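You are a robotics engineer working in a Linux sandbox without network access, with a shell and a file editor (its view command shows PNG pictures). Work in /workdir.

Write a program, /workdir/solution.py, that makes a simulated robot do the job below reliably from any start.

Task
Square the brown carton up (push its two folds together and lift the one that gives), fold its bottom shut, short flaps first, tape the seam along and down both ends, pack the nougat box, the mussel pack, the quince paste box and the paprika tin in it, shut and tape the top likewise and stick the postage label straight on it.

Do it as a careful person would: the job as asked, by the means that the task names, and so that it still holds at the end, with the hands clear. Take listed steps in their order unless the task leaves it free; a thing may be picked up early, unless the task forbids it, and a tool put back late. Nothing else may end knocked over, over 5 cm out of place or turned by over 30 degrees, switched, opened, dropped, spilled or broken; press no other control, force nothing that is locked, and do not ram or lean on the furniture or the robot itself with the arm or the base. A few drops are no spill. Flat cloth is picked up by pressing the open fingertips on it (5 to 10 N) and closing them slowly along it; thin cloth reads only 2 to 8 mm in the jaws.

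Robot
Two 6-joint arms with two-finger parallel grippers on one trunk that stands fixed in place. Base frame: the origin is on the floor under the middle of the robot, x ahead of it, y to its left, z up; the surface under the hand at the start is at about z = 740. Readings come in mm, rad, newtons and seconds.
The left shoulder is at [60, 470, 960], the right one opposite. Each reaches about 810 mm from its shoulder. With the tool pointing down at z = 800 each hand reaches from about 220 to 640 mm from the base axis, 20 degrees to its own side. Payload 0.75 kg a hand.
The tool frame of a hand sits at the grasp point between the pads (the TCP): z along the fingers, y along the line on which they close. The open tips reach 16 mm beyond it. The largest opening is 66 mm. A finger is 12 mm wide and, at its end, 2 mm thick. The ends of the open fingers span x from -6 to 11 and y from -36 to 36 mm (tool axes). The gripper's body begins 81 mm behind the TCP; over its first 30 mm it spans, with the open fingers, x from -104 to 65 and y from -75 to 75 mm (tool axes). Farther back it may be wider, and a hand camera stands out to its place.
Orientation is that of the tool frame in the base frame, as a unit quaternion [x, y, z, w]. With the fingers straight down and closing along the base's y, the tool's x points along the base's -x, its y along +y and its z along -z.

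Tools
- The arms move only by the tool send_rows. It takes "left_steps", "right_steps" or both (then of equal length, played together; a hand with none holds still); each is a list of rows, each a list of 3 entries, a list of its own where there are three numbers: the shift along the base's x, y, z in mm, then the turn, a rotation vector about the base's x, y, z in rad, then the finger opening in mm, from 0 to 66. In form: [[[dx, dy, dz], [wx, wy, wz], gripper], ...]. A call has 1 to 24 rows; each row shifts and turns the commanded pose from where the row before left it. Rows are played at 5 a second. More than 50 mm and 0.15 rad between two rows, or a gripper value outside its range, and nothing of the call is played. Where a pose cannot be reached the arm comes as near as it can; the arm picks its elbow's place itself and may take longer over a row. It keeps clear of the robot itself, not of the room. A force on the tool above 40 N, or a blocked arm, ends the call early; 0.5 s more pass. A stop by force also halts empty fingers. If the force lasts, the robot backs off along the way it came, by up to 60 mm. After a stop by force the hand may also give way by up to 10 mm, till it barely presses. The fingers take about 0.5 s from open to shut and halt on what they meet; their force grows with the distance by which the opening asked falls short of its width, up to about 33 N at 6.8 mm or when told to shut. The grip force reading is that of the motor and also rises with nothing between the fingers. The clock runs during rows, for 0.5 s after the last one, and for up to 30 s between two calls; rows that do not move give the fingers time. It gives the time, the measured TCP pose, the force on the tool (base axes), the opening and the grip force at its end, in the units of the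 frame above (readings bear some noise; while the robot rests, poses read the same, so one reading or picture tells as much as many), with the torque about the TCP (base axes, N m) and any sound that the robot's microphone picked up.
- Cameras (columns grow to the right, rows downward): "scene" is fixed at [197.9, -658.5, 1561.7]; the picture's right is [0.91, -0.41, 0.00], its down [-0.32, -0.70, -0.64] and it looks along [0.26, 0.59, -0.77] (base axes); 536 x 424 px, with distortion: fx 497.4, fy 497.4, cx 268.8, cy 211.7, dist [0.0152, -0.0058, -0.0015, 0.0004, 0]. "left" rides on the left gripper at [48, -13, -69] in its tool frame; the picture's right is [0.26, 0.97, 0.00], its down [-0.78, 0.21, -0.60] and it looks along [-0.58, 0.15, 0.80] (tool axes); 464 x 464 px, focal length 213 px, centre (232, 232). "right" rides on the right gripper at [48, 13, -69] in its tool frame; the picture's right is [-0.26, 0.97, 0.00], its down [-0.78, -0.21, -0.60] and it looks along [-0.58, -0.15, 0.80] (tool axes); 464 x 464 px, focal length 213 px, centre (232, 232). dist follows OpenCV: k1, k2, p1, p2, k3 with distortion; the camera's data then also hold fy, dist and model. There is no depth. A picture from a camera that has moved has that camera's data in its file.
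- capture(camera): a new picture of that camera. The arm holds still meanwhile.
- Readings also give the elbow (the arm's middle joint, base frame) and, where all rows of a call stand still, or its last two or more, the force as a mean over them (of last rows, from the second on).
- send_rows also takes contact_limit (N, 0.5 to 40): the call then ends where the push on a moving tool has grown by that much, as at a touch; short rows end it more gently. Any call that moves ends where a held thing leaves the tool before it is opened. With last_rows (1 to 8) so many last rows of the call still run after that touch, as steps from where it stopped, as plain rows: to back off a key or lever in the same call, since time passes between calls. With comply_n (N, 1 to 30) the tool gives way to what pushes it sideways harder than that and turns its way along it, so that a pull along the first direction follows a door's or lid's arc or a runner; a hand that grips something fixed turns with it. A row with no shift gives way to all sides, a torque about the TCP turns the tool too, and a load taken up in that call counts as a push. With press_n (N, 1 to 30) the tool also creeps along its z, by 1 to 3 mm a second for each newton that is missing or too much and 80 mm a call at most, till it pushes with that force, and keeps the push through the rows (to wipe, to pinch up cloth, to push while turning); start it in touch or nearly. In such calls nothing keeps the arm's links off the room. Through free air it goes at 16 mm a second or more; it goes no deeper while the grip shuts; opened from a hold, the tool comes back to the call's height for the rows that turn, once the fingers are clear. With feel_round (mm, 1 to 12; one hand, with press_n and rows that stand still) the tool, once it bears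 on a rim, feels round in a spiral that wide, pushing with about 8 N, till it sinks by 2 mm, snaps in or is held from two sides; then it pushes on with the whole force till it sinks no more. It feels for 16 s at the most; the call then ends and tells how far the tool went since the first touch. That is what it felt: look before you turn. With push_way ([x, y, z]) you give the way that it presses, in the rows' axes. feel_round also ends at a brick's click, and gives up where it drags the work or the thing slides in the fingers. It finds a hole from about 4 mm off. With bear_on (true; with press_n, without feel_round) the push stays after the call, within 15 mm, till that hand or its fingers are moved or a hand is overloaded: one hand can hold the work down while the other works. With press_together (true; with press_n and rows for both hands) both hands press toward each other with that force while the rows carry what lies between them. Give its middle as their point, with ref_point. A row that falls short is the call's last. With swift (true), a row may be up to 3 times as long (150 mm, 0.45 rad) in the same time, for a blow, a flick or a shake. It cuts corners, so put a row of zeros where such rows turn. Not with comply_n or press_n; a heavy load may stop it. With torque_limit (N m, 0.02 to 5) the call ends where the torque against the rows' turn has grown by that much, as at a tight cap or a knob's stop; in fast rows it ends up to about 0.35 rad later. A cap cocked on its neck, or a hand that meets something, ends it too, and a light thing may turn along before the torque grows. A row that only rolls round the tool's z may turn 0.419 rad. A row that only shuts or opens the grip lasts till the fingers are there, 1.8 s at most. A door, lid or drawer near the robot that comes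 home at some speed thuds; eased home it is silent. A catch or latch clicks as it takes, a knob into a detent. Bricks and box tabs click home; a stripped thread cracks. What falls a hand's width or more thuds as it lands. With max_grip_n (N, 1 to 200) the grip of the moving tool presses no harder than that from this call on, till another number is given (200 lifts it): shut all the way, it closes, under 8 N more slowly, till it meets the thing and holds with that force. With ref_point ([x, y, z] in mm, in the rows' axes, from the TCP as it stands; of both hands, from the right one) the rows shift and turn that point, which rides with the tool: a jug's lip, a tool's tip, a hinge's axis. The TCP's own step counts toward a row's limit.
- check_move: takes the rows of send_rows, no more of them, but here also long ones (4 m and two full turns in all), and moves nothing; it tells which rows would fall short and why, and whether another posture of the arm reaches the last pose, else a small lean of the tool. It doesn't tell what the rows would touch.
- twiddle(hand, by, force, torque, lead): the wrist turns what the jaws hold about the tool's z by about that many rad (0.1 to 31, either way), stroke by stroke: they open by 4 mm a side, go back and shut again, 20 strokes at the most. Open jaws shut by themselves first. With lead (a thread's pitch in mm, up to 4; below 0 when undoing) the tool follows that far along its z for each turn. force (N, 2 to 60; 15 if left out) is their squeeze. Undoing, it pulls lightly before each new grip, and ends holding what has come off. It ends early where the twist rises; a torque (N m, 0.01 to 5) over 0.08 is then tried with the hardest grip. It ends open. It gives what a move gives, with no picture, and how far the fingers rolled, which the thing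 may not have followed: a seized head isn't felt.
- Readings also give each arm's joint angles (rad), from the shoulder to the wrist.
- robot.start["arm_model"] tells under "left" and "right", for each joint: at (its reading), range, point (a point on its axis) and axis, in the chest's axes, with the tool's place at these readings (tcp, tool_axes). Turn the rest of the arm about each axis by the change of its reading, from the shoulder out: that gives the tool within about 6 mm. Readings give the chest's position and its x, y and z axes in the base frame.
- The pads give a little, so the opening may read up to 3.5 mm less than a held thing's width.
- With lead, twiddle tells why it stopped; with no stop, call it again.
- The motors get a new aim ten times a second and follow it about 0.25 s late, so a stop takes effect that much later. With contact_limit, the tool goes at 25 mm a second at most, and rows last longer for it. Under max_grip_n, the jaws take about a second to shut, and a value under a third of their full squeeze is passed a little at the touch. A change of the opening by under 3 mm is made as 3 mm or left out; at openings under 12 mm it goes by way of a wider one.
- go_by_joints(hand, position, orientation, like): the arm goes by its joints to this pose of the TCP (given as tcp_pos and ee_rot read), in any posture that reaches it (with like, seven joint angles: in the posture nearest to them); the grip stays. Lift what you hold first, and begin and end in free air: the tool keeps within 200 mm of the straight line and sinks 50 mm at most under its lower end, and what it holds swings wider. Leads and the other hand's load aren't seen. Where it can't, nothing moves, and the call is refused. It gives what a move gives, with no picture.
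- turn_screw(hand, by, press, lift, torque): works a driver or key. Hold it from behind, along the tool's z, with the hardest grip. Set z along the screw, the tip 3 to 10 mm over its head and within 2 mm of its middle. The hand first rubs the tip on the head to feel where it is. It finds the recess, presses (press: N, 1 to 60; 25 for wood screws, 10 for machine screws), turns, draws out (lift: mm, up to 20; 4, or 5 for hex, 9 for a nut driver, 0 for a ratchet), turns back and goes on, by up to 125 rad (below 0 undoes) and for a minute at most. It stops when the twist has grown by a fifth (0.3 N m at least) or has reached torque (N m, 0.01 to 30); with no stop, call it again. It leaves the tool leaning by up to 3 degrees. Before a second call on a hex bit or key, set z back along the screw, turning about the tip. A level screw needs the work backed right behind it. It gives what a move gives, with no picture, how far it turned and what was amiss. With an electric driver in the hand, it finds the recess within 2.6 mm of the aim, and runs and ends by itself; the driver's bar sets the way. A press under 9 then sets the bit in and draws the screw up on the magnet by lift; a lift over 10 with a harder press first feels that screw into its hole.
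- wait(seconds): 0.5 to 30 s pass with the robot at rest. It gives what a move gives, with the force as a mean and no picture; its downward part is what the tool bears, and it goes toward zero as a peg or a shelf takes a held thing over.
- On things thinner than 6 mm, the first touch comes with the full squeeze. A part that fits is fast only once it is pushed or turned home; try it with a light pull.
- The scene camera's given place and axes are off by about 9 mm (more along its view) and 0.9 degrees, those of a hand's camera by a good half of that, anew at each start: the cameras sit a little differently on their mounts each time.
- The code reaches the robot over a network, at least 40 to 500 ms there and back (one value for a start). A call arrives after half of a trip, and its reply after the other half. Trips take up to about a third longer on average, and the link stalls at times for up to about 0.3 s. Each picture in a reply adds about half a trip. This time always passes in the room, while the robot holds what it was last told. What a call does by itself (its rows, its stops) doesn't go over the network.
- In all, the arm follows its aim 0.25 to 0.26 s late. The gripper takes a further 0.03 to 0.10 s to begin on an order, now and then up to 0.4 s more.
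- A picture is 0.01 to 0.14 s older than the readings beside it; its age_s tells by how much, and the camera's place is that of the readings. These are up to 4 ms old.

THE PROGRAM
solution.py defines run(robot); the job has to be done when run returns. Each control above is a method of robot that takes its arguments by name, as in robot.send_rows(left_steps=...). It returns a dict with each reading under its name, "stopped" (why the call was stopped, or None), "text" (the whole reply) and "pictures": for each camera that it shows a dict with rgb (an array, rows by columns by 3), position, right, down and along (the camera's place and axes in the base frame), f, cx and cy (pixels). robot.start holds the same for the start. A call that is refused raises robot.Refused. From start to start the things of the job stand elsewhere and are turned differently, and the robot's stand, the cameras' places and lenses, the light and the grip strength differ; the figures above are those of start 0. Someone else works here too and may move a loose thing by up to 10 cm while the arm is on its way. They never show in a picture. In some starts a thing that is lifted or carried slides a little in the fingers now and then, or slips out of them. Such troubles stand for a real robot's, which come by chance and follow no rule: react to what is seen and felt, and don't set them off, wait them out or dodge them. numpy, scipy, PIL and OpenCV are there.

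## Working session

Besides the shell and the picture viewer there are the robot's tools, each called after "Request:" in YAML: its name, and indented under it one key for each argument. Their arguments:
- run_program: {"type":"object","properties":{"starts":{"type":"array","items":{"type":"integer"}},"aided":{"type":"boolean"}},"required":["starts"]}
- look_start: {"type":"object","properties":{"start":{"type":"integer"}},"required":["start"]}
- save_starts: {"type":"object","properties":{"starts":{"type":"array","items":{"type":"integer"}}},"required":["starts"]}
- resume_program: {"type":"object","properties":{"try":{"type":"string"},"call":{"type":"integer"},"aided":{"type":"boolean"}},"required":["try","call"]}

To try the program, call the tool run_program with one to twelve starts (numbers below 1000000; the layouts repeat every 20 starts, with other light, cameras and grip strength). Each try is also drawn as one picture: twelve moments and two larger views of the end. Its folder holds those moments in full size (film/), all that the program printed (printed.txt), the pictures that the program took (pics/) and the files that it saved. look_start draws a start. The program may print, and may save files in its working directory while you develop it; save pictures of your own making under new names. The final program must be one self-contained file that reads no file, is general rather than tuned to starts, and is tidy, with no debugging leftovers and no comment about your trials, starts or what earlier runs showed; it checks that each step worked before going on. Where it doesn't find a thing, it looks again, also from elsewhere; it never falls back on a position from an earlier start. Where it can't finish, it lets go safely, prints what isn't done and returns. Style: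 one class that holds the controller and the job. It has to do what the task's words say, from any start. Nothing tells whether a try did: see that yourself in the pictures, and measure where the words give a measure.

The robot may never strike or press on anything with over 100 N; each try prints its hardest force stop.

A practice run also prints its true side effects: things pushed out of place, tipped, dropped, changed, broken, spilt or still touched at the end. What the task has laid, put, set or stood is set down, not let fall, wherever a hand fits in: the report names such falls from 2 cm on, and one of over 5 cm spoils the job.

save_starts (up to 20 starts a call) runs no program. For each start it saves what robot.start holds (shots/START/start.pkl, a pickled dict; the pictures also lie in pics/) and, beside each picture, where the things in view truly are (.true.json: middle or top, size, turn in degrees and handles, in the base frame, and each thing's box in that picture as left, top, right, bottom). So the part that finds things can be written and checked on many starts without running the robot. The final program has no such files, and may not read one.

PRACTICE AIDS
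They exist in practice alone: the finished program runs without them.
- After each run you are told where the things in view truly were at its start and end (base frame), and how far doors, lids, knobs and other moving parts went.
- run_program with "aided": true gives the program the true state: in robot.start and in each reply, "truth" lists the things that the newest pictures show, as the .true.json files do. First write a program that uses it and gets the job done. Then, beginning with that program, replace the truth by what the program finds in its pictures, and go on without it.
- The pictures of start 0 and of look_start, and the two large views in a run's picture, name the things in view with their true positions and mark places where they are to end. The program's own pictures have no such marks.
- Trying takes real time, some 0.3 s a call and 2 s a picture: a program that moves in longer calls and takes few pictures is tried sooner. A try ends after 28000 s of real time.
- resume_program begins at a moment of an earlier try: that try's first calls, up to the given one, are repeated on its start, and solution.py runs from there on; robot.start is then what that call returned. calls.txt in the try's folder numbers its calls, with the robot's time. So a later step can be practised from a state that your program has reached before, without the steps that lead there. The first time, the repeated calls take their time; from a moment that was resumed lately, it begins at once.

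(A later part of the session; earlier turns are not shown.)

```bash
cd /workdir; cat src/70_pack.py src/80_label.py; cat src/15_carton.py | head -130
```

```text
    # ------------------------------------------------------------------ packing

    def plan_spread(self, carton):
        """Each hand bends a long flap outward, so that a hand fits in."""
        strokes = []
        for hand, index in long_sides(carton).items():
            inward, start = SIDE[hand] * lid(carton)[2], np.clip(carton.flaps[TOP, index], -30, 25)
            rot, tilt, _, roll = tool_options([15, 22, 30, 38, 46], heading(inward) + np.arange(-75, 76, 15))
            across = np.degrees(np.arctan2(rot[..., 2] @ inward, -rot[:, 2, 2]))
            pos = [on_flap(flap(carton, TOP, index, angle), -1, rot)
                   for angle in np.r_[start + 15, start + 15, np.linspace(start, -95, 7)]]
            pos = [pos[0] + 50 * Z, *pos[1:], pos[-1] + 60 * Z - 15 * inward, pos[-1] + 110 * Z]
            cost = np.where(across < 39, (tilt + across) / 20 + 2 * (roll == 0), np.inf)
            strokes.append(self.choose(hand, np.stack(pos, 1), rot[:, None], cost, 12, 0, opening=0,
                                       ignore=(f"carton flap {TOP}{index}",), beside=strokes and strokes[0]))
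        return strokes

    def spread(self):
        strokes = self.plan_spread(self.carton)
        self.set_about(*strokes)
        self.trace(strokes, [1], 20)
        self.trace(strokes, range(2, 9), 10)
        self.call("wait", seconds=3)
        self.believe(folded(self.carton, TOP, {FRONT: -52, BACK: -52}))
        self.trace(strokes, [9, 10], 15)
        self.see_carton(loose=[TOP])

    def size_of(self, name):
        return 2 * self.things[name].shape.boxes[0].half

    def plan_move(self, hand, name, place, grips, there=None, turning=None, heights=()):
        """Takes a thing at its place by one of some grips, and sets it down there, turned so, from some heights."""
        path = [(there + (turning @ grips.held_pos[..., None])[..., 0] + height, turning @ grips.held_rot) for height in heights]
        if place is not None:
            path = [(placed(grips.pos, place) + z * Z, spin(Z, place[3]) @ grips.rot) for z in (85, 25, 0, 15, 70)] + path
        width = self.size_of(name)[1]
        stroke = self.choose(hand, *stacked(path), grips.cost, 12, -4, leap=[4] * (len(path) > 5),
                             opening=min(width + 10, OPEN), touch=(name, "table", "board", f"carton flap {BOTTOM}"))
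        return changed(stroke, grip=picked(grips, stroke.index), opening=min(width + 22, OPEN))

    def plan_pack(self, carton, name, hand, place=None):
        """Things at the ends go in leaning about their inner lower edge, to keep the hand off the short flaps."""
        (_, ahead, left), size, way = lid(carton), self.size_of(name), np.sign(SLOTS[name][0])
        grips = box_grips(size, [-16, -8, 0, 8, 16], [-16, -8, 0, 8, 16])
        i, lean, yaw = grid(np.arange(len(grips.pos)), [12, 16, 20, 24] if way else [0], [0, 180])
        leaning, half = spin(left, -way * lean), way * size[1] / 2 * ahead
        return self.plan_move(hand, name, place, changed(picked(grips, i), cost=grips.cost[i] + lean / 8),
                              self.slot(carton, name)[:3] - half + leaning @ half,
                              leaning @ spin(Z, heading(left) + yaw),
                              [z * Z - way * inward * ahead for z, inward in ((195, 8), (110, 8), (30, 4), (0, 0))])

    def plan_relay(self, hand, name, spot=None):
        """Takes a thing however it can be reached, to set it down at a spot."""
        size, place = self.size_of(name), self.things[name].place
        grips = box_grips(size, np.arange(-48, 49, 12), vec(-0.2, 0, 0.2) * size[0], np.arange(-20, 21, 10), [-16, 0, 16])
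        if spot is None:
            return self.plan_move(hand, name, place, grips)
        i, yaw = grid(np.arange(len(grips.pos)), [0, 180])
        return self.plan_move(hand, name, place, picked(grips, i), spot[:3], spin(Z, spot[3] + yaw), np.outer([70, 35, 12, -3], Z))

    def slot(self, carton, name):
        """The place for a thing in the carton: its own, or where that is too small for it, on top of what is there."""
        (_, ahead, left), size = lid(carton), self.size_of(name)
        along, aside = SLOTS[name]
        aside = np.sign(aside) * min(abs(aside), (WIDTH - size[0]) / 2 - 4)
        place = vec(*(carton.pos + along * ahead + aside * left)[:2], self.table + 2 * BOARD, heading(left))
        footprint = placed(plane(*np.outer(size[:2], np.linspace(-0.46, 0.46, 7)), 10).reshape(-1, 3), place)
        for b in self.inside.values():
            if box_distance(b, (footprint - carton.pos) @ carton.rot).min() < 0 and not along:
                return vec(*(carton.pos + np.clip(carton.rot @ b.centre @ left, -30, 30) * left)[:2],
                           place[2] + 2 * b.half[2], place[3])
        return place

    def meeting_spots(self):
        """Spots of the table where the left hand could leave a thing for the right one, and how bad each is."""
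        points = plane(np.arange(max(self.table_edge + 45, 240), 560, 15), np.arange(-260, 260, 15), self.table).reshape(-1, 3)
        bad = sum(np.maximum(norm((points - shoulder(hand))[:, :2]) - reach, 0) / 15
                  for hand, reach in (("left", 610), ("right", 560)))
        for height, wanted in ((20, 80), (70, 80), (110, 110), (150, 110)):
            room = [box_distance(b, points + height * Z) for name, b in self.world.items()
                    if not name.startswith(("table", "board"))]
            bad = bad + np.maximum(wanted - np.min(room, 0), 0) / 15
        rim = np.abs(self.on_board(points))
        return points, bad + np.maximum(35 - rim, 0) / 3

    def on_board(self, points):
        """How far points lie within the rim of the goods' board, seen from above."""
        board = self.world["board of goods"]
        return -box_distance(changed(board, half=board.half + 1000 * Z), points)

    def meeting_spot(self, hand, name):
        """The place where a hand best leaves a thing for the right one to pack, or None."""
        (points, bad), edges = self.meeting_spots(), self.things[name].shape.edges[:, :3]
        i, yaw = grid(np.argsort(bad)[:200], np.arange(0, 180, 15))
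        places = np.column_stack([points[i], yaw])
        within = self.on_board(placed(edges, places))
        places[:, 2] += TRAY * (within.min(-1) > 0)
        good = ((within.min(-1) > 0) | (within.max(-1) < -8)) & (self.room_for(placed(edges, places) + 20 * Z) > 17)
        best, least = None, np.inf
        for count, place in enumerate(places[good][np.argsort((bad[i] + 2 * self.rng.random(len(i)))[good])][:200]):
            if count > 25 and least < np.inf:
                break
            with suppress(RuntimeError):
                strain = self.plan_pack(self.carton, name, "right", place).strain + self.plan_relay(hand, name, place).strain
                if strain < least:
                    best, least = place, strain
        return best

    def move_good(self, name, plan, place):
        stroke, size = self.approach(name, plan), self.size_of(name)
        hand, grip = stroke.hand, stroke.grip
        self.grasp(name, stroke, size[1], 15, fill(box((size[2] / 2 * Z - grip.held_pos) @ grip.held_rot, size, grip.held_rot.T), 12))
        self.travel(hand, stroke.q[5], pace=0.8)
        for j, step in ((6, 20), (7, 12)):
            self.trace([stroke], [j], step)
            self.settle(hand)
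        self.trace([stroke], [8], 6)
        self.let_go(hand, min(size[1] + 10, OPEN))
        self.note(name, self.things[name].shape, place)
        self.trace([stroke], [7, 6, 5], 15)
        if self.spot(name, [self.snapshot(hand)]) is None:
            self.find_again(name)

    def easiest(self, plan):
        """The stroke of the hand that can best carry out a plan, or None."""
        strokes = []
        for hand in SIDE:
            with suppress(RuntimeError):
                strokes.append(plan(hand))
        return min(strokes, key=lambda stroke: stroke.strain, default=None)

    def pack_next(self):
        """Takes a thing to the carton, or to where the hand that reaches into the carton can take it.

        The things for the carton's ends go in first; one that is not yet due is moved only to make way.
        """
        waiting = [name for name in GOODS if name not in self.inside]
        due = [name for name in waiting if SLOTS[name][0]] or waiting[:1]
        for name in due + [name for name in waiting if name not in due + self.passed]:
            def plan(hand):
                return self.plan_pack(self.carton, name, hand, self.things[name].place)

            packing = name in due and self.easiest(plan)
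            if not packing or (packing.strain > 12 and name not in self.passed):
                taking = self.easiest(lambda hand: self.plan_relay(hand, name))
                spot = self.meeting_spot(taking.hand, name) if taking else None
                if spot is not None:
                    self.move_good(name, lambda: self.plan_relay(taking.hand, name, spot), spot)
                    self.passed.append(name)
                    return
            if packing:
                self.move_good(name, lambda: plan(packing.hand), self.slot(self.carton, name))
                self.see_carton(loose=[TOP], hands=[packing.hand])
                return
        raise RuntimeError(f"no hand can take the {due[0]}")

    def pack(self):
        def whole_plan(carton):
            strokes = [self.plan_pack(carton, name, "right") for name in list(GOODS)[:2]]
            return strokes + [Record(strain=2 * self.meeting_spots()[1].min())]

        for _ in range(3):
            if self.carton.flaps[TOP, [FRONT, BACK]].max() > -30:
                self.bring(self.plan_spread, self.carry, (380, -150, -20))
                self.attempt(self.spread)
        if not self.inside:
            self.bring(whole_plan, self.carry, (380, -280, -10), (35, 70, 15))
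        for _ in range(24):
            self.attempt(self.pack_next)
            for name in GOODS:
                if name not in self.inside and self.within(self.things[name].place):
                    b, carton = self.world.pop(name), self.carton
                    self.inside[name] = box((b.centre - carton.pos) @ carton.rot, 2 * b.half, carton.rot.T @ b.rot)
            self.imagine(self.carton)
            if len(self.inside) == len(GOODS):
                return
        raise RuntimeError("not all things are in the carton")
    # ------------------------------------------------------------------ labelling

    def plan_label(self, carton):
        """Pinches a corner of the label's free end and lays it lengthwise on a long flap, hanging end first."""
        (top, ahead, left), place = lid(carton), self.things["label"].place
        azimuth, roll, yaw, along, steeper = grid([-75, -65, -55, -45, 45, 55, 65, 75], [0, 180], [0, 180],
                                                  [-32, -16, 0, 16, 32], [0, 7, 14])
        taking, laying = (frame(tilted(65 - part * steeper, azimuth), y=Z) @ spin(Z, roll) for part in (0, 1))
        side, back = np.outer(-np.sign(azimuth), Y), -unit(taking[..., 2] * [1, 1, 0])
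        corner = (13 - LABEL[0] / 2) * X + (LABEL[1] / 2 - 15) * side
        path = [(placed(corner - taking @ TIP + off, place), spin(Z, place[3]) @ taking) for off in
                (60 * back + 35 * Z, 32 * back, 0, 10 * Z - 15 * X, 130 * Z - 30 * X)]
        turning = spin(Z, heading(ahead) + yaw)
        middle = top + (turning @ (31 * side + np.outer(along, X))[..., None])[..., 0]
        offs = [z * Z - inward * unit(corner) for z, inward in ((120, 16), (85, 16), (65, 16), (45, 10), (25, 4), (10, 1), (0, 0))]
        path += [(middle + 3 * Z + (turning @ (corner - laying @ TIP + off)[..., None])[..., 0], turning @ laying)
                 for off in offs + [35 * back + 2 * Z, 65 * back + 60 * Z]]
        cost = (75 - np.abs(azimuth)) / 10 + np.abs(along) / 12 + steeper / 4
        stroke = self.easiest(lambda hand: self.choose(hand, *stacked(path), cost, 8, -5, leap=[4], opening=20,
                                                       ignore=("label",), touch=("carton",)))
        if not stroke:
            raise RuntimeError("no hand can take the label to the carton")
        return changed(stroke, opening=26, place=vec(*middle[stroke.index], heading(ahead) + yaw[stroke.index]))

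    def lay_label(self):
        stroke = self.approach("label", lambda: self.plan_label(self.carton))
        hand, (place, rot) = stroke.hand, (self.things["label"].place, stroke.rot[2])
        hanging = box((place[:3] - 35 * Z - stroke.pos[2]) @ rot, (90, LABEL[1], 70), rot.T @ spin(Z, place[3]))
        self.grasp("label", stroke, 0, 200, fill(hanging, 20))
        self.travel(hand, stroke.q[5], pace=0.4)
        self.settle(hand)
        self.trace([stroke], range(6, 12), 6)
        self.let_go(hand, 12)
        self.trace([stroke], [12], 5)
        self.trace([stroke], [13])
        self.things["label"] = Record(shape=label_shape("card"), place=stroke.place)
        self.see_carton()
        self.find_again("label")

    def plan_dab(self):
        """A fingertip presses the label down spot by spot, from its middle outward."""
        place = self.things["label"].place
        marks = [(x, y, z) for x in (0, 24, 48, -24, -48) for y in (0, -28, 28) for z in (12, 0)]
        points = placed(np.array([(0, 0, 70)] + marks + [(0, 0, 70)], float), place)
        rot, tilt, _, _ = tool_options([10, 25, 40], place[3] + vec(-90, 90))
        pos = np.stack([touching(point, Z, rot) for point in points], 1)
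        return self.choose("right", pos, rot[:, None], tilt / 20, opening=0, touch=("carton", "label"))

    def dab(self):
        stroke = self.plan_dab()
        self.begin(stroke)
        for j in range(1, len(stroke.pos) - 1, 2):
            self.trace([stroke], [j])
            self.trace([stroke], [j + 1], 6, pushes={"right": -4 * Z})
            self.trace([stroke], [j], pushes={"right": np.zeros(3)})
        self.trace([stroke], [-1])
        self.see_carton()
        self.find_again("label")

    def labelled(self):
        off = np.abs((self.things["label"].place[:3] - self.carton.pos) @ self.carton.rot[:, ::2])
        return (off < (HALF_LONG, HALF_WIDE)).all()

    def stick_label(self):
        for _ in range(4):
            if not self.labelled():
                self.bring(lambda carton: [self.plan_label(carton)], self.drag, (370, -130, -10), (35, 60, 15), 5)
                self.attempt(self.lay_label)
        if not self.labelled():
            raise RuntimeError("the label is not on the carton")
        self.attempt(self.dab)
        if abs(wrap(self.things["label"].place[3] - heading(lid(self.carton)[1]), 180)) > 8:
            raise RuntimeError("the label sits askew")

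def tilted(tilt, azimuth):
    """The direction that leans from straight down by tilt toward azimuth (degrees)."""
    t, a = np.radians(np.broadcast_arrays(tilt, azimuth))
    return np.stack([np.sin(t) * np.cos(a), np.sin(t) * np.sin(a), -np.cos(t)], -1)


def grid(*axes):
    return [values.ravel() for values in np.meshgrid(*axes, indexing="ij")]


def changed(record, **changes):
    return Record(**{**vars(record), **changes})


def picked(record, which):
    """Some of the entries of a record of arrays."""
    return Record(**{key: values[which] for key, values in vars(record).items()})


def wall(carton, index):
    """A wall's inner middle, its direction round the carton, its outward normal and its length.

    The carton's x runs along the front wall and its y from the bottom to the top; its angle is
    that of the fold between the front and the left wall, near 0 when flat and 90 when square.
    """
    u, axis, n = carton.rot.T
    e = u * np.cos(np.radians(carton.angle)) + n * np.sin(np.radians(carton.angle))
    along, middle, length = [(u, -e * WIDTH, LENGTH), (e, u * LENGTH, WIDTH),
                             (-u, e * WIDTH, LENGTH), (-e, -u * LENGTH, WIDTH)][index]
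    return Record(middle=carton.pos + middle / 2, along=along, out=np.cross(axis, along), length=length)


def flap(carton, end, index, angle=None):
    """The root of a flap's inner face, the way from there to its edge and its outward normal, folded in by angle."""
    w, up = wall(carton, index), carton.rot[:, 1] * (2 * end - 1)
    angle = np.radians(carton.flaps[end, index] if angle is None else angle)
    way, out = up * np.cos(angle) - w.out * np.sin(angle), w.out * np.cos(angle) + up * np.sin(angle)
    return Record(hinge=w.middle + HINGE[index] * up + BOARD / 2 * (w.out - out), along=w.along, length=w.length - 4,
                  way=way, out=out)


def carton_boxes(carton):
    boxes = {}
    for index in range(4):
        w = wall(carton, index)
        boxes[f"carton wall {index}"] = box(w.middle + w.out * BOARD / 2, (w.length, 2 * HINGE[index], BOARD),
                                            frame(w.out, x=w.along))
        for end in (BOTTOM, TOP):
            f = flap(carton, end, index)
            boxes[f"carton flap {end}{index}"] = box(f.hinge + f.way * FLAP / 2 + f.out * BOARD / 2,
                                                     (f.length, FLAP, BOARD), frame(f.out, x=f.along))
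    return boxes


def carton_points(carton):
    """Points along the rims of a carton's panels."""
    rim = np.array([(x, y, 0) for x in np.linspace(-1, 1, 7) for y in (-1, 1)] + [(-1, 0, 0), (1, 0, 0)])
    return np.vstack([b.centre + rim * b.half @ b.rot.T for b in carton_boxes(carton).values()])


def turned(carton, rot, centre=None):
    """The carton turned about its middle, or about another point."""
    centre = carton.pos if centre is None else centre
    return changed(carton, pos=centre + rot @ (carton.pos - centre), rot=rot @ carton.rot)


def set_on(carton, height):
    """The carton with its lowest point at a height."""
    lowest = min(b.centre[2] - np.abs(b.rot[2]) @ b.half for b in carton_boxes(carton).values())
    return changed(carton, pos=carton.pos + (height - lowest) * Z)


def tipped(carton):
    """The ways in which a carton may lie once it has tipped over one of its lower edges."""
    ways = []
    for way in (sign * axis for axis in carton.rot.T if abs(axis[2]) < 0.5 for sign in (1, -1)):
        reach = ((carton_points(carton) - carton.pos) @ way).max()
        edge = carton.pos * [1, 1, 0] + reach * way + carton_points(carton)[:, 2].min() * Z
        ways.append(turned(carton, spin(np.cross(Z, way), 90), edge))
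    return ways


def put_at(carton, x, y, yaw):
    """The carton moved over the table, with its long walls along yaw or the reverse, whichever is nearer."""
    rot = spin(Z, wrap(yaw - heading(carton.rot[:, 0]), 180)) @ carton.rot
    return changed(carton, pos=vec(x, y, carton.pos[2]), rot=rot)


def on_the_way(start, end, part):
    return changed(turned(start, turn(part * rotvec(end.rot @ start.rot.T))), pos=start.pos + part * (end.pos - start.pos))


def folded(carton, end, angles):
    """The carton with some flaps of one end at other angles."""
    flaps = carton.flaps.copy()
    flaps[end, list(angles)] = list(angles.values())
    return changed(carton, flaps=flaps)


def upper_end(carton):
    return TOP if carton.rot[2, 1] > 0 else BOTTOM


def lid(carton):
    """The middle of a standing carton's upper face, the seam's way ahead, and the way to its left."""
    ahead = carton.rot[:, 0] * np.sign(carton.rot[0, 0])
    return carton.pos + Z * (HINGE[FRONT] + BOARD / 2), ahead, np.cross(Z, ahead)


def top_spots(carton):
    """Places on the upper face of a flat or a shut carton that bear a fingertip."""
    up = np.argmax(np.abs(carton.rot[2]))
    half = vec(165, 108, BOARD) if carton.angle < 20 else vec(HALF_LONG, HINGE[FRONT] + BOARD / 2, HALF_WIDE)
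    half[np.arange(3) != up] -= 20 * (carton.angle >= 20)
    parts = np.insert(np.column_stack(grid(*[np.linspace(-1, 1, 5)] * 2)), up, np.sign(carton.rot[2, up]), axis=1)
    return carton.pos + parts * half @ carton.rot.T


def long_sides(carton):
    """The long wall on each hand's side."""
    left = FRONT if wall(carton, FRONT).out @ lid(carton)[2] > 0 else BACK
    return {"left": left, "right": 2 - left}


def tool_options(tilts, azimuths):
    """Tool rotations that lean toward azimuths, either way up, with the tilt, azimuth and roll of each."""
    tilt, azimuth, roll = grid(tilts, azimuths, [0, 180])
    return frame(tilted(tilt, azimuth), x=-Z) @ spin(Z, roll), tilt, azimuth, roll
```

```bash
cd /workdir; sed -n 130,189p src/15_carton.py; grep -H "CK seal" runs/09*/log.txt runs/08[6-9]*/log.txt; cat lg.sh; cat ed.py; cat build.py; nproc; ls runs | tail -20
```

```text
def touching(point, normal, rot, gap=0.0):
    """The TCP where the fingertips touch a face at point."""
    corners = np.array([(x, y * (gap / 2 + 2), 0) for x in (-6, 7) for y in (-1, 1)])
    return point - rot @ TIP + normal * np.max(-(normal @ rot) @ corners.T, -1)[..., None]


def crowding(hand, pos, rot, carton):
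    """The cost of tool poses at which the hand, but for its fingers, comes near a carton."""
    body = hand_balls(hand, 0)[1]
    centres = pos[..., None, :] + body[:, :3] @ np.swapaxes(rot, -1, -2)
    room = np.min([(box_distance(b, centres) - body[:, 3]).min(-1) for b in carton_boxes(carton).values()], 0)
    return np.where(room > 2, np.maximum(12 - room, 0) / 4, np.inf)


def on_flap(f, side, rot, reach=52.0):
    """The TCP where shut fingers meet a flap's outer (side 1) or inner face, with their tips or their flank."""
    normal, fingers = side * f.out, rot[..., 2]
    slope = np.minimum(np.arctan2(-fingers @ normal, -fingers @ f.way) - np.radians(22), 0)[..., None]
    edge = f.hinge + f.out * BOARD * (side > 0) + FLAP * f.way
    return touching(edge - (FLAP - reach) * (f.way * np.cos(slope) + normal * np.sin(slope)), normal, rot)


def astride(f, skew, roll):
    """Tool rotations with the fingers on both sides of a flap, skewed in its plane."""
    skew = np.radians(skew)[:, None]
    return frame(f.along * np.sin(skew) - f.way * np.cos(skew), y=f.out) @ spin(Z, roll)


def box_grips(size, pitches, offsets, rolls=(0,), skews=(0,)):
    """Tool poses, in the axes of a box that stands on its origin, that take it by its long sides; and their cost.

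    Fingers that come rolled or skewed turn the box as they shut: held is the pose that is likely afterward.
    """
    pitch, offset, roll, skew, flip = grid(pitches, offsets, rolls, skews, [0, 180])
    slope = np.radians(np.abs(roll))
    height = np.minimum(size[2] - max(13, size[2] / 3) + 6 * np.abs(np.sin(np.radians(pitch))),
                        size[2] - 7 - (size[1] / 2 + 8) * np.tan(slope))
    tips = np.outer(offset, X) + np.outer(height, Z)
    rot, held = (spin(Z, flip + part * skew) @ spin(X, part * roll) @ spin(Y, pitch) @ frame(-Z, x=-X) for part in (1, 0.4))
    cost = np.abs(pitch) / 15 + np.abs(offset) / 12 + np.abs(roll) / 5 + np.abs(skew) / 6
    return picked(Record(pos=tips - rot @ TIP, rot=rot, held_pos=tips - held @ TIP, held_rot=held, cost=cost),
                  height > OPEN / 2 * np.sin(slope))


def gun_hold():
    """How the tool is turned in the gun's own axes while it holds the handle."""
    return frame(tilted(45, 0), x=X)


def gun_load():
    return np.vstack([fill(b, 20) for b in gun_boxes(-GUN_GRIP @ gun_hold(), gun_hold().T).values()])


def gun_pose(carton, along, above, lean):
    """The tool pose that has the gun's roller at a place over the seam, with the gun leaning back by lean."""
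    top, ahead, left = lid(carton)
    rot = spin(-left, float(lean)) @ np.column_stack([-Z, ahead, -left])
    return top + along * ahead + above * Z + rot @ (GUN_GRIP - ROLLER), rot @ gun_hold()
runs/090_start6/log.txt:CK seal  call 574 t 1038
runs/091_start0/log.txt:CK seal  call 380 t 783
runs/091_start0/log.txt:CK seal  call 406 t 824
runs/091_start4/log.txt:CK seal  call 188 t 409
runs/091_start4/log.txt:CK seal  call 223 t 471
runs/091_start4/log.txt:CK seal  call 261 t 537
runs/091_start4/log.txt:CK seal  call 299 t 598
runs/091_start4/log.txt:CK seal  call 339 t 662
runs/091_start9/log.txt:CK seal  call 211 t 422
runs/091_start9/log.txt:CK seal  call 234 t 456
runs/091_start9/log.txt:CK seal  call 323 t 610
runs/091_start9/log.txt:CK seal  call 349 t 654
runs/092_start2/log.txt:CK seal  call 177 t 372
runs/092_start3/log.txt:CK seal  call 290 t 564
runs/093_start2/log.txt:CK seal  call 624 t 1137
runs/093_start2/log.txt:CK seal  call 700 t 1287
runs/093_start2/log.txt:CK seal  call 774 t 1426
runs/088_start6/log.txt:CK seal  call 180 t 368
runs/088_start6/log.txt:CK seal  call 263 t 513
runs/088_start6/log.txt:CK seal  call 346 t 652
#!/bin/bash
# compact log: lg.sh RUN [v]  (v: with motion lines)
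R=$(ls -d /workdir/runs/$1* | head -1)
if [ "$2" = v ]; then cat $R/log.txt; else grep -v '^    \[' $R/log.txt; fi | sed -e 's/up [-0-9]* [-0-9]* [-0-9]* //' -e 's/^ *true  *c [-0-9]* [-0-9]* [-0-9]* yaw [-0-9.]* /   T /' | awk '/^   T /{printf " ##%s\n",$0;p=0;next}{if(p)printf "\n";printf "%s",$0;p=1}END{print ""}' | cut -c1-${W:-230}
def sub(f,a,b,n=1):
    f=f if '.' in f else __import__('glob').glob('/workdir/src/%s*'%f)[0]
    s=open(f).read(); assert a in s,(f,a); assert n==0 or s.count(a)==1,('ambiguous',f,a); open(f,'w').write(s.replace(a,b))
def between_(f,a,b,new):
    f=f if '.' in f else __import__('glob').glob('/workdir/src/%s*'%f)[0]
    s=open(f).read(); i=s.index(a); j=s.index(b,i+1) if b else len(s); open(f,'w').write(s[:i]+new+s[j:])
import glob,sys
def source(): return '\n'.join(open(f).read().rstrip('\n')+'\n' for f in sorted(glob.glob('/workdir/src/*.py')))
if __name__=='__main__':
    open(sys.argv[1] if len(sys.argv)>1 else '/workdir/core.py','w').write(source())
2
084_start16
085_start13
085_start14
085_start4
085_start6
086_start6
087_start6
088_start6
089_start6
090_start6
091_start0
091_start14
091_start4
091_start9
092_start1
092_start2
092_start3
092_start5
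093_start2
094_start2
```

Request:
resume_program:
  try: "092_start3"
  call: 290
  aided: true

```text
start 3: the program ran to its end; ended at 732 s after 146 calls; force stops 0; side effects: none; picture: runs/095_start3/film.png
truly, at the start (base frame, mm): brown carton middle [474.0, -138.0, 742.0], turned -100.0 degrees; nougat box middle [382.0, 156.0, 759.0], turned -87.0 degrees; brown carton inside top [433.0, -130.0, 816.0], turned -100.0 degrees; mussel pack middle [467.0, 173.0, 762.0], turned -92.0 degrees; quince paste box middle [569.0, 50.0, 766.0], turned -93.0 degrees; paprika tin middle [449.0, 47.0, 781.0], turned -83.0 degrees; postage label middle [582.0, 175.0, 823.0], turned -89.0 degrees; brown carton back bottom flap middle [364.0, -265.0, 751.0], turned to 0.0 degrees (shut 90.0, open 0.0); brown carton front bottom flap middle [391.0, -123.0, 742.0], turned to 0.0 degrees (shut 90.0, open 0.0); brown carton back wall middle [448.0, -281.0, 751.0], turned to 178.0 degrees (shut 90.0, open 0.0); brown carton left bottom flap middle [400.0, -91.0, 748.0], turned to 0.0 degrees (shut 90.0, open 0.0); brown carton left wall middle [480.0, -106.0, 748.0], turned to 2.0 degrees (shut 90.0, open 0.0); brown carton back top flap middle [532.0, -296.0, 751.0], turned to 0.0 degrees (shut 90.0, open 0.0); parcel board middle [508.0, 123.0, 744.0], turned -89.0 degrees; brown carton front top flap middle [558.0, -154.0, 742.0], turned to 0.0 degrees (shut 90.0, open 0.0); brown carton left top flap middle [560.0, -121.0, 748.0], turned to 0.0 degrees (shut 90.0, open 0.0)
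truly, at the end (base frame, mm): brown carton middle [362.0, -231.0, 861.0], turned -27.0 degrees; nougat box middle [382.0, 156.0, 759.0], turned -87.0 degrees; brown carton inside top [395.0, -165.0, 904.0], turned -27.0 degrees; mussel pack middle [467.0, 173.0, 762.0], turned -92.0 degrees; quince paste box middle [569.0, 50.0, 766.0], turned -93.0 degrees; paprika tin middle [449.0, 47.0, 781.0], turned -83.0 degrees; postage label middle [582.0, 175.0, 823.0], turned -89.0 degrees; brown carton back bottom flap middle [418.0, -134.0, 909.0], turned to 90.4 degrees (shut 90.0, open 0.0); brown carton left bottom flap middle [335.0, -136.0, 905.0], turned to 90.4 degrees (shut 90.0, open 0.0); brown carton back wall middle [434.0, -101.0, 861.0], turned to 92.6 degrees (shut 90.0, open 0.0); brown carton left wall middle [303.0, -118.0, 861.0], turned to 87.4 degrees (shut 90.0, open 0.0); brown carton front bottom flap middle [378.0, -198.0, 909.0], turned to 90.3 degrees (shut 90.0, open 0.0); brown carton right bottom flap middle [461.0, -196.0, 905.0], turned to 90.9 degrees (shut 90.0, open 0.0); brown carton back top flap middle [434.0, -101.0, 776.0], turned to 0.1 degrees (shut 90.0, open 0.0); brown carton right wall middle [493.0, -214.0, 861.0], turned to 87.4 degrees (shut 90.0, open 0.0); brown carton left top flap middle [302.0, -118.0, 780.0], turned to -0.6 degrees (shut 90.0, open 0.0)
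truly, parts that move: brown carton back bottom flap turns from 90 (shut) to 0 (open) degrees: 0 at the start, -6.1 to 90.4 on the way, 90.4 at the end; brown carton front bottom flap turns from 90 (shut) to 0 (open) degrees: 0 at the start, -0.1 to 90.4 on the way, 90.3 at the end; brown carton back wall turns from 90 (shut) to 0 (open) degrees: 178 at the start, 45 to 178 on the way, 92.6 at the end; brown carton left bottom flap turns from 90 (shut) to 0 (open) degrees: 0 at the start, 0 to 151.7 on the way, 90.4 at the end; brown carton left wall turns from 90 (shut) to 0 (open) degrees: 2 at the start, 2 to 135 on the way, 87.4 at the end; brown carton back top flap turns from 90 (shut) to 0 (open) degrees: 0 at the start, 0 to 2.4 on the way, 0.1 at the end; brown carton front top flap turns from 90 (shut) to 0 (open) degrees: 0 at the start, -0.2 to 1.8 on the way, 1.4 at the end; brown carton left top flap turns from 90 (shut) to 0 (open) degrees: 0 at the start, -0.6 to 0.1 on the way, -0.6 at the end
```

```bash
cd /workdir; cut -c1-170 runs/095_start3/log.txt
```

```text
loaded /workdir/runs/092_start3/ck_563.70.pkl
   [298] fit 0.39 c 403 -172 860 yaw -23.7 up -0 -100 -0 th 88 fl 0 90 -3 87 | 0 0 0 0 (lrs, 0 s)
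         true    c 404 -173 860 yaw -23.5 up -0 -100 -0 th 87 fl 0 91 -1 92 | 0 -0 1 -1  err -1 1 0 -0.2
   [307] fit 0.35 c 401 -164 860 yaw -27.8 up -0 -100 -0 th 90 fl 84 90 84 90 | 0 0 0 0 (rs, 1 s)
         true    c 403 -166 860 yaw -26.9 up -0 -100 0 th 87 fl 90 91 87 93 | 1 -0 0 -1  err -2 2 0 -0.9
   [309] spot gun moved 2.1 e 0.65 c 0.61 502 -537 776 355 err -1 1 0 -0.6 tilt 0
      true c 403 -166 860 yaw -27.0 up -0 -100 0 th 87 fl 90 91 87 93 | 1 -0 0 -1
CK gun call 322 t 613
edge 108.7
A: as before
   129 -56 0        enc 125 1 -58 F 13 12 -2 gap 21.8 | true 123 2 -57 lean -1 side 2.2 
   94 -56 0         enc 110 -5 -60 F 17 10 -1 gap 22.4 | true 121 -2 -62 lean 6 side 2.2 
   94 -38 0         enc 106 -6 -46 F 5 0 -13 gap 22.8 | true 120 -2 -48 lean 7 side 2.0 rip
   94 -20 0         enc 106 -7 -27 F 5 1 -12 gap 23.1 | true 120 -5 -30 lean 7 side 1.2 rip
   94 -2 0          enc 106 -7 -11 F 5 1 -12 gap 23.1 | true 120 -4 -13 lean 7 side 1.2 rip
   109 2 0          enc 111 -4 -4 F -10 -10 -11 gap 22.4 | true 121 -0 -6 lean 4 side 2.0 
   123 6 0          enc 121 -2 -0 F -12 -11 -11 gap 21.8 | true 122 1 -2 lean 1 side 2.2 
   121 20 2         enc 117 -2 10 F 2 1 -10 gap 21.8 | true 117 1 9 lean 2 side 1.4 
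   109 26 4         enc 106 -3 18 F 12 12 3 gap 21.8 | true 107 -1 16 lean 4 side 1.1 
   101 22 5         enc 98 -2 18 F 11 11 4 gap 21.8 | true 99 -0 16 lean 5 side 1.7 
   101 9 5          enc 99 0 13 F 9 9 12 gap 21.8 | true 96 -0 12 lean 5 side 1.7 rip
   79 9 8           enc 80 -2 13 F 9 9 12 gap 21.8 | true 80 -2 12 lean 9 side 1.4 rip
   54 9 12          enc 57 -2 13 F 7 8 12 gap 21.8 | true 55 -4 11 lean 13 side 0.6 rip
   30 9 15          enc 35 -3 13 F 5 9 12 gap 21.8 | true 34 -2 11 lean 16 side 0.9 rip
   30 50 15         enc 28 -6 40 F -5 -12 -12 gap 21.8 | true 27 -6 39 lean 15 side -0.4 rip
  [353] ! heard snap
   30 120 15        enc 27 -5 110 F -4 -12 -15 gap 21.8 | true 26 -7 109 lean 15 side -1.2 snap
   144 60 0         enc 146 -7 49 F -14 -13 -15 gap 21.8 
B: over the corner
   94 -56 0         enc 110 -5 -60 F 17 10 -1 gap 22.4 | true 121 -2 -64 lean 6 side 1.7 
   94 -20 0         enc 107 -6 -29 F 4 1 -12 gap 22.8 | true 121 -1 -33 lean 7 side 2.0 rip
   94 -2 0          enc 107 -7 -10 F 5 0 -13 gap 22.8 | true 120 -4 -14 lean 7 side 1.2 rip
   94 8 0           enc 106 -8 -2 F 3 -2 -12 gap 22.8 | true 120 -4 -6 lean 7 side 1.2 
   94 16 2          enc 101 -5 9 F 13 10 0 gap 22.8 | true 114 -3 5 lean 7 side 1.4 
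   91 24 4          enc 89 -3 15 F 11 13 2 gap 21.8 | true 86 1 12 lean 3 side 1.4 
   81 24 6          enc 78 -2 15 F 11 12 2 gap 21.8 | true 75 -0 12 lean 5 side 0.9 
   79 9 8           enc 78 -0 15 F 8 8 14 gap 21.8 | true 75 -0 12 lean 8 side 2.0 rip
   54 9 12          enc 58 -3 14 F 7 10 12 gap 21.8 | true 55 -3 11 lean 13 side 1.4 rip
   30 9 15          enc 36 -2 15 F 6 7 14 gap 21.8 | true 34 -3 11 lean 16 side 0.9 rip
   -10 9 28         enc -3 -4 12 F 2 8 7 gap 21.8 | true 0 -7 11 lean 31 side -0.4 rip
   -40 9 42         enc -35 -4 6 F 2 1 7 gap 22.4 | true -28 -5 10 lean 46 side -0.9 rip, rip
   -91 9 56         enc -89 -3 3 F 6 -6 1 gap 22.4 | true -82 -4 10 lean 60 side -1.1 rip, rip
   -109 9 58        enc -109 -3 3 F 8 -8 -3 gap 22.4 | true -102 -4 11 lean 62 side -0.8 rip
   -118 9 58        enc -120 -5 0 F 6 -7 -5 gap 21.8 | true -122 -6 -4 lean 56 side -1.1 
   -127 9 58        enc -128 -6 -1 F 9 -8 -5 gap 21.8 | true -130 -7 -6 lean 56 side -1.6 
   -127 -3 58       enc -129 -6 -13 F -1 2 1 gap 21.8 | true -132 -6 -18 lean 56 side -1.1 
   -113 -3 58       enc -120 -4 -15 F -13 9 -4 gap 21.8 | true -123 -7 -20 lean 55 side -1.4 
   -99 -3 58        enc -113 -2 -17 F -15 9 -3 gap 22.4 | true -121 -8 -27 lean 52 side -1.9 rip
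   -99 -20 58       enc -111 -1 -31 F -9 -0 3 gap 22.4 | true -121 -8 -42 lean 51 side -1.9 rip
   -99 -36 58       enc -110 -1 -47 F -8 1 2 gap 22.4 | true -123 -7 -61 lean 50 side -1.6 
   -99 -52 58       enc -110 -1 -63 F -7 1 3 gap 22.4 | true -123 -8 -76 lean 51 side -2.2 
   -99 -52 50       enc -107 -3 -63 F -11 9 -7 gap 22.8 | true -124 -8 -77 lean 42 side -1.9 
   -99 -52 43       enc -114 -0 -62 F -13 10 -4 gap 22.8 | true -132 -8 -72 lean 35 side -1.7 
   -99 -52 35       enc -121 1 -59 F -11 0 -4 gap 22.8 | true -140 -9 -68 lean 27 side -2.0 
   -99 -52 28       enc -124 5 -52 F -11 2 -2 gap 23.1 | true -148 -11 -59 lean 18 side -3.6 
   -144 -50 38      enc -147 -7 -61 F 7 -9 -5 gap 23.1 | true -169 -19 -71 lean 30 side -4.7 
   -149 0 38        enc -149 -6 -11 F 1 2 -12 gap 23.1 | true -171 -19 -22 lean 31 side -5.2 
  [419] ! heard snap
   -154 60 38       enc -156 -5 47 F -0 1 -11 gap 23.1 | true -176 -16 37 lean 31 side -4.4 snap
   tape cover [1. 1. 1. 1.]
```

View /workdir/runs/095_start3/film.png

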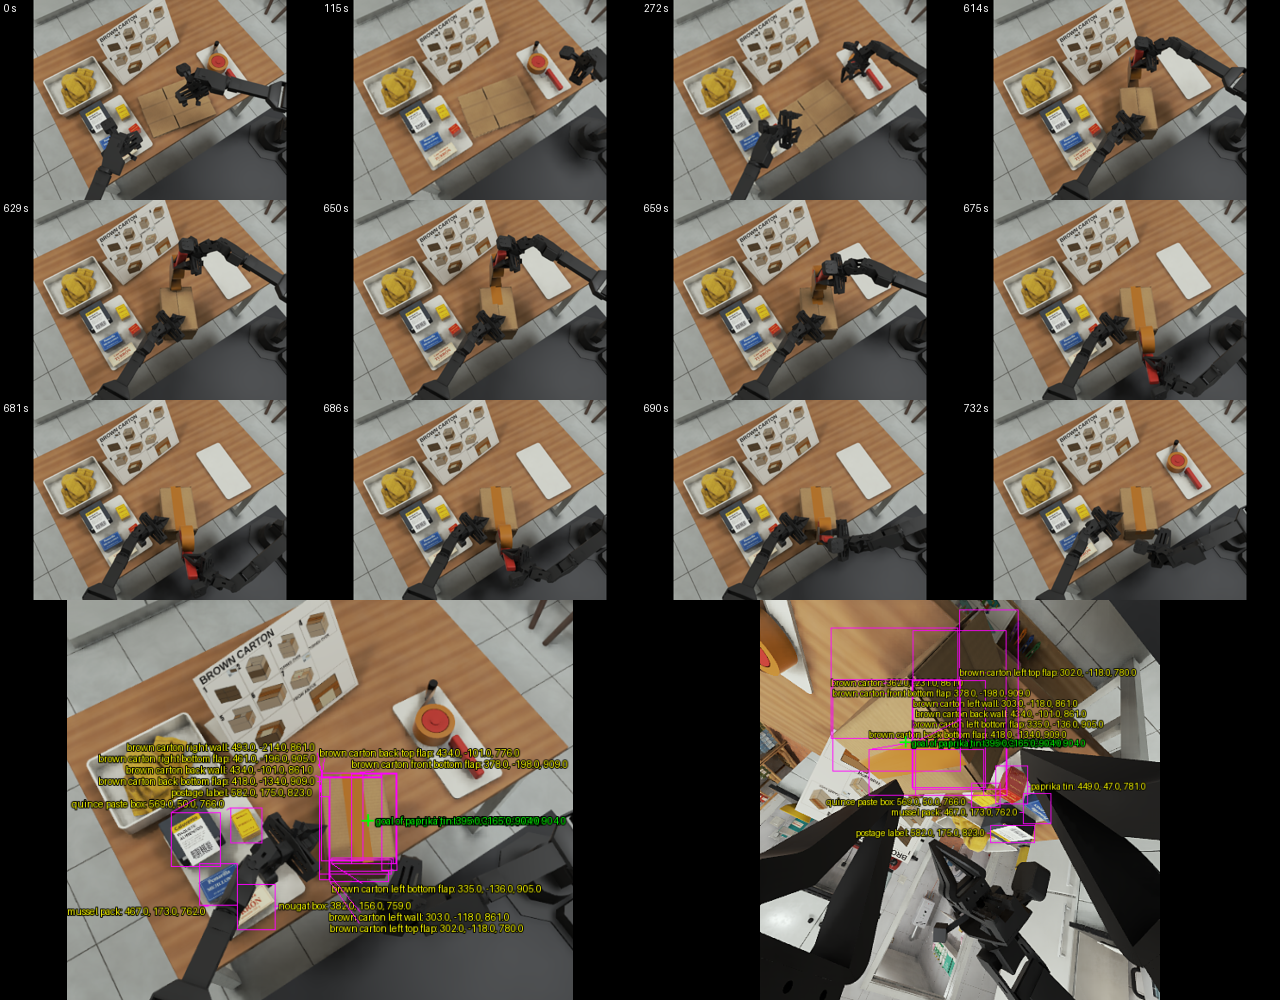

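```bash
cd /workdir; awk '/CK seal  call 624/{p=1} /CK seal  call 700/{p=0} p' runs/093_start2/log.txt | cut -c1-190 | sed -n 1,75p
```

```text
CK seal  call 624 t 1137
   [632] fit 0.48 c 388 -139 792 yaw 153.2 up -0 100 0 th 88 fl 90 90 90 90 | -51 87 -51 84 (lrs, 1 s)
         true    c 389 -137 791 yaw 153.2 up -0 100 -0 th 88 fl 90 90 90 90 | -51 86 -48 84  err -1 -2 1 0.0
    [633] fold_and_hold:1942 l 444 -3 845 e -2 1 -2 F -11 9 4 gap 0.0 | r 324 -274 849 e 0 -1 -0 F -7 -4 4 gap 0.0 
    [634] fold_and_hold:1943 l 395 -105 854 e -1 -1 3 F -8 10 9 gap 0.0 | r 378 -169 859 e 2 1 5 F -5 -4 9 gap 0.0 
    [635] fold_and_hold:1944 r 377 -167 859 e 2 3 4 F -1 -1 19 gap 0.0 
    [636] fold_and_hold:1945 l 336 -117 855 e 1 2 -1 F -0 -0 7 gap 0.0 
    [637] fold_and_hold:1946 l 333 -119 854 e -2 0 -2 F 6 -10 22 gap 0.0 | r 377 -167 859 e 1 4 5 F -6 -2 7 gap 0.0 
    [638] fold_and_hold:1948 r 358 -206 942 e 0 -0 -3 F -1 3 -8 gap 0.0 
   [642] fit 0.34 c 389 -135 792 yaw 154.6 up -0 100 0 th 90 fl 90 90 90 90 | 87 90 87 90 (rs, 1 s)
         true    c 389 -135 791 yaw 154.3 up -0 100 -0 th 89 fl 90 90 90 90 | 90 92 87 92  err -1 -0 0 0.3
   [647] spot gun moved 7.5 e 0.64 c 0.58 424 -507 778 355 err -2 1 0 -0.4 tilt 0
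    [648] approach:1438 r 368 -521 809 e 1 -1 -0 F -7 2 4 gap 59.8 
    [649] grasp:1458 r 372 -520 770 e 1 0 1 F -4 -1 9 gap 59.8 
    [650] grasp:1462 r 372 -520 770 e 2 -0 0 F -3 1 4 gap 22.0 
    [651] grasp:1469 r 367 -519 784 e -4 1 -6 F 4 -2 -20 gap 22.0 
    [652] grasp:1470 r 367 -520 882 e -4 1 -7 F 8 -2 -17 gap 21.8 
    [655] lay_tape:1993 r 545 -202 972 e -2 -1 -8 F 1 -0 1 gap 21.8 
    [659] lay_tape:1995 r 512 -189 979 e 6 -8 -1 F 20 3 -5 gap 22.5 rip
  [660] ! heard rip, snap, rip
    [660] lay_tape:1996 r 500 -181 1055 e 2 -4 -5 F 17 4 1 gap 21.8 rip, snap, rip
    [661] lay_tape:1997 r 500 -182 1041 e 2 -5 -6 F 5 -2 3 gap 22.0 rip
    [662] lay_tape:1998 r 402 -134 1046 e -1 -2 -1 F 10 6 6 gap 24.2 rip
    [663] lay_tape:2000 l 332 -118 854 e -3 1 -1 F -7 10 6 gap 0.0 
    [664] lay_tape:2001 l 368 -55 855 e 1 1 -0 F 2 -2 4 gap 0.0 
    [665] lay_tape:2002 l 367 -54 853 e 1 2 -2 F 8 -8 21 gap 0.0 
  [666] ! heard snap
    [666] lay_tape:2003 r 180 -29 979 e -2 -2 -8 F 3 -10 -0 gap 23.0 snap
    [667] lay_tape:2004 r 161 -19 977 e -0 -2 -4 F 3 -10 0 gap 22.2 
    [668] lay_tape:2005 r 143 -12 963 e -2 -2 -6 F 1 0 0 gap 21.8 
    [669] lay_tape:2006 r 161 -20 963 e -9 2 -6 F -8 14 -7 gap 22.5 rip
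  [670] ! heard rip, snap, rip
    [670] lay_tape:2007 r 213 -42 968 e -14 6 1 F -9 15 -2 gap 23.0 rip, snap, rip
    [671] lay_tape:2008 r 177 -27 958 e -1 -2 -6 F 2 -10 -3 gap 22.2 
  [672] ! heard snap
    [672] lay_tape:2009 r 166 -25 1064 e -2 0 -10 F 0 2 -11 gap 22.2 snap
    [673] lay_tape:2010 l 366 -54 854 e -0 3 -1 F -8 6 7 gap 0.0 
    [674] lay_tape:2011 l 380 -32 915 e 1 -0 -1 F 9 -11 -4 gap 0.0 
    [678] put_back:1486 r 367 -519 787 e -3 1 -3 F -6 -0 2 gap 21.8 
    [682] put_back:1488 r 374 -521 769 e 4 -1 2 F -3 2 8 gap 21.8 
    [683] let_go:1474 r 374 -521 769 e 4 -1 2 F -2 -0 7 gap 59.8 
    [684] put_back:1491 r 361 -520 868 e 0 -0 -2 F 8 -0 -9 gap 59.8 
   [689] fit 0.45 c 389 -136 792 yaw 154.3 up -0 100 0 th 90 fl 90 90 90 90 | 90 90 90 90 (lrs, 1 s)
         true    c 389 -135 791 yaw 154.3 up -0 100 -0 th 89 fl 90 90 90 90 | 90 90 90 90  err -0 -1 1 0.1
   tape cover [0.25 1.   0.08 0.67]
  FAILED seal  : the tape does not reach down both ends @ seal:2041
   [699] fit 0.43 c 389 -136 792 yaw 154.3 up -0 100 0 th 90 fl 90 90 90 90 | 90 90 90 90 (lrs, 1 s)
         true    c 389 -135 791 yaw 154.3 up 0 100 0 th 89 fl 90 90 90 90 | 90 90 90 90  err -0 -1 1 0.0
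```

```bash
cd /workdir; ls runs/095_start3/pics/*.png | tail -5; cat crop.py mont.py; python3 mont.py v/a.png 2 1.4 $(ls runs/095_start3/pics/*right.png | tail -2)
```

```text
runs/095_start3/pics/457_scene.png
runs/095_start3/pics/459_scene.png
runs/095_start3/pics/461_scene.png
runs/095_start3/pics/474_right.png
runs/095_start3/pics/477_right.png
import sys,glob,cv2,numpy as np
# crop.py out cols scale x0 y0 x1 y1 files...
out,cols,sc=sys.argv[1],int(sys.argv[2]),float(sys.argv[3]); x0,y0,x1,y1=map(int,sys.argv[4:8]); ims=[]
for f in sys.argv[8:]:
    im=cv2.resize(cv2.imread(f)[y0:y1,x0:x1],None,fx=sc,fy=sc,interpolation=cv2.INTER_CUBIC); cv2.putText(im,f.split('/')[-1][:5],(2,12),0,.45,(0,255,255)); ims.append(im)
while len(ims)%cols: ims.append(ims[0]*0)
cv2.imwrite(out,np.vstack([np.hstack(ims[i:i+cols]) for i in range(0,len(ims),cols)]))
import sys, cv2, numpy as np
def mont(files, out, cols=3, scale=1.0, labels=True):
    ims=[]
    for f in files:
        im=cv2.imread(f) if isinstance(f,str) else f
        im=cv2.resize(im,None,fx=scale,fy=scale,interpolation=cv2.INTER_CUBIC if scale>1 else cv2.INTER_AREA)
        if labels and isinstance(f,str):
            cv2.putText(im,'/'.join(f.split('/')[-3:]).replace('/pics',''),(3,14),0,0.45,(0,255,255),1)
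        ims.append(im)
    h=max(i.shape[0] for i in ims); w=max(i.shape[1] for i in ims)
    rows=(len(ims)+cols-1)//cols
    M=np.zeros((rows*h,cols*w,3),np.uint8)
    for k,i in enumerate(ims):
        M[k//cols*h:k//cols*h+i.shape[0],k%cols*w:k%cols*w+i.shape[1]]=i
    cv2.imwrite(out,M)
if __name__=='__main__':
    mont(sys.argv[4:],sys.argv[1],int(sys.argv[2]),float(sys.argv[3]))
```

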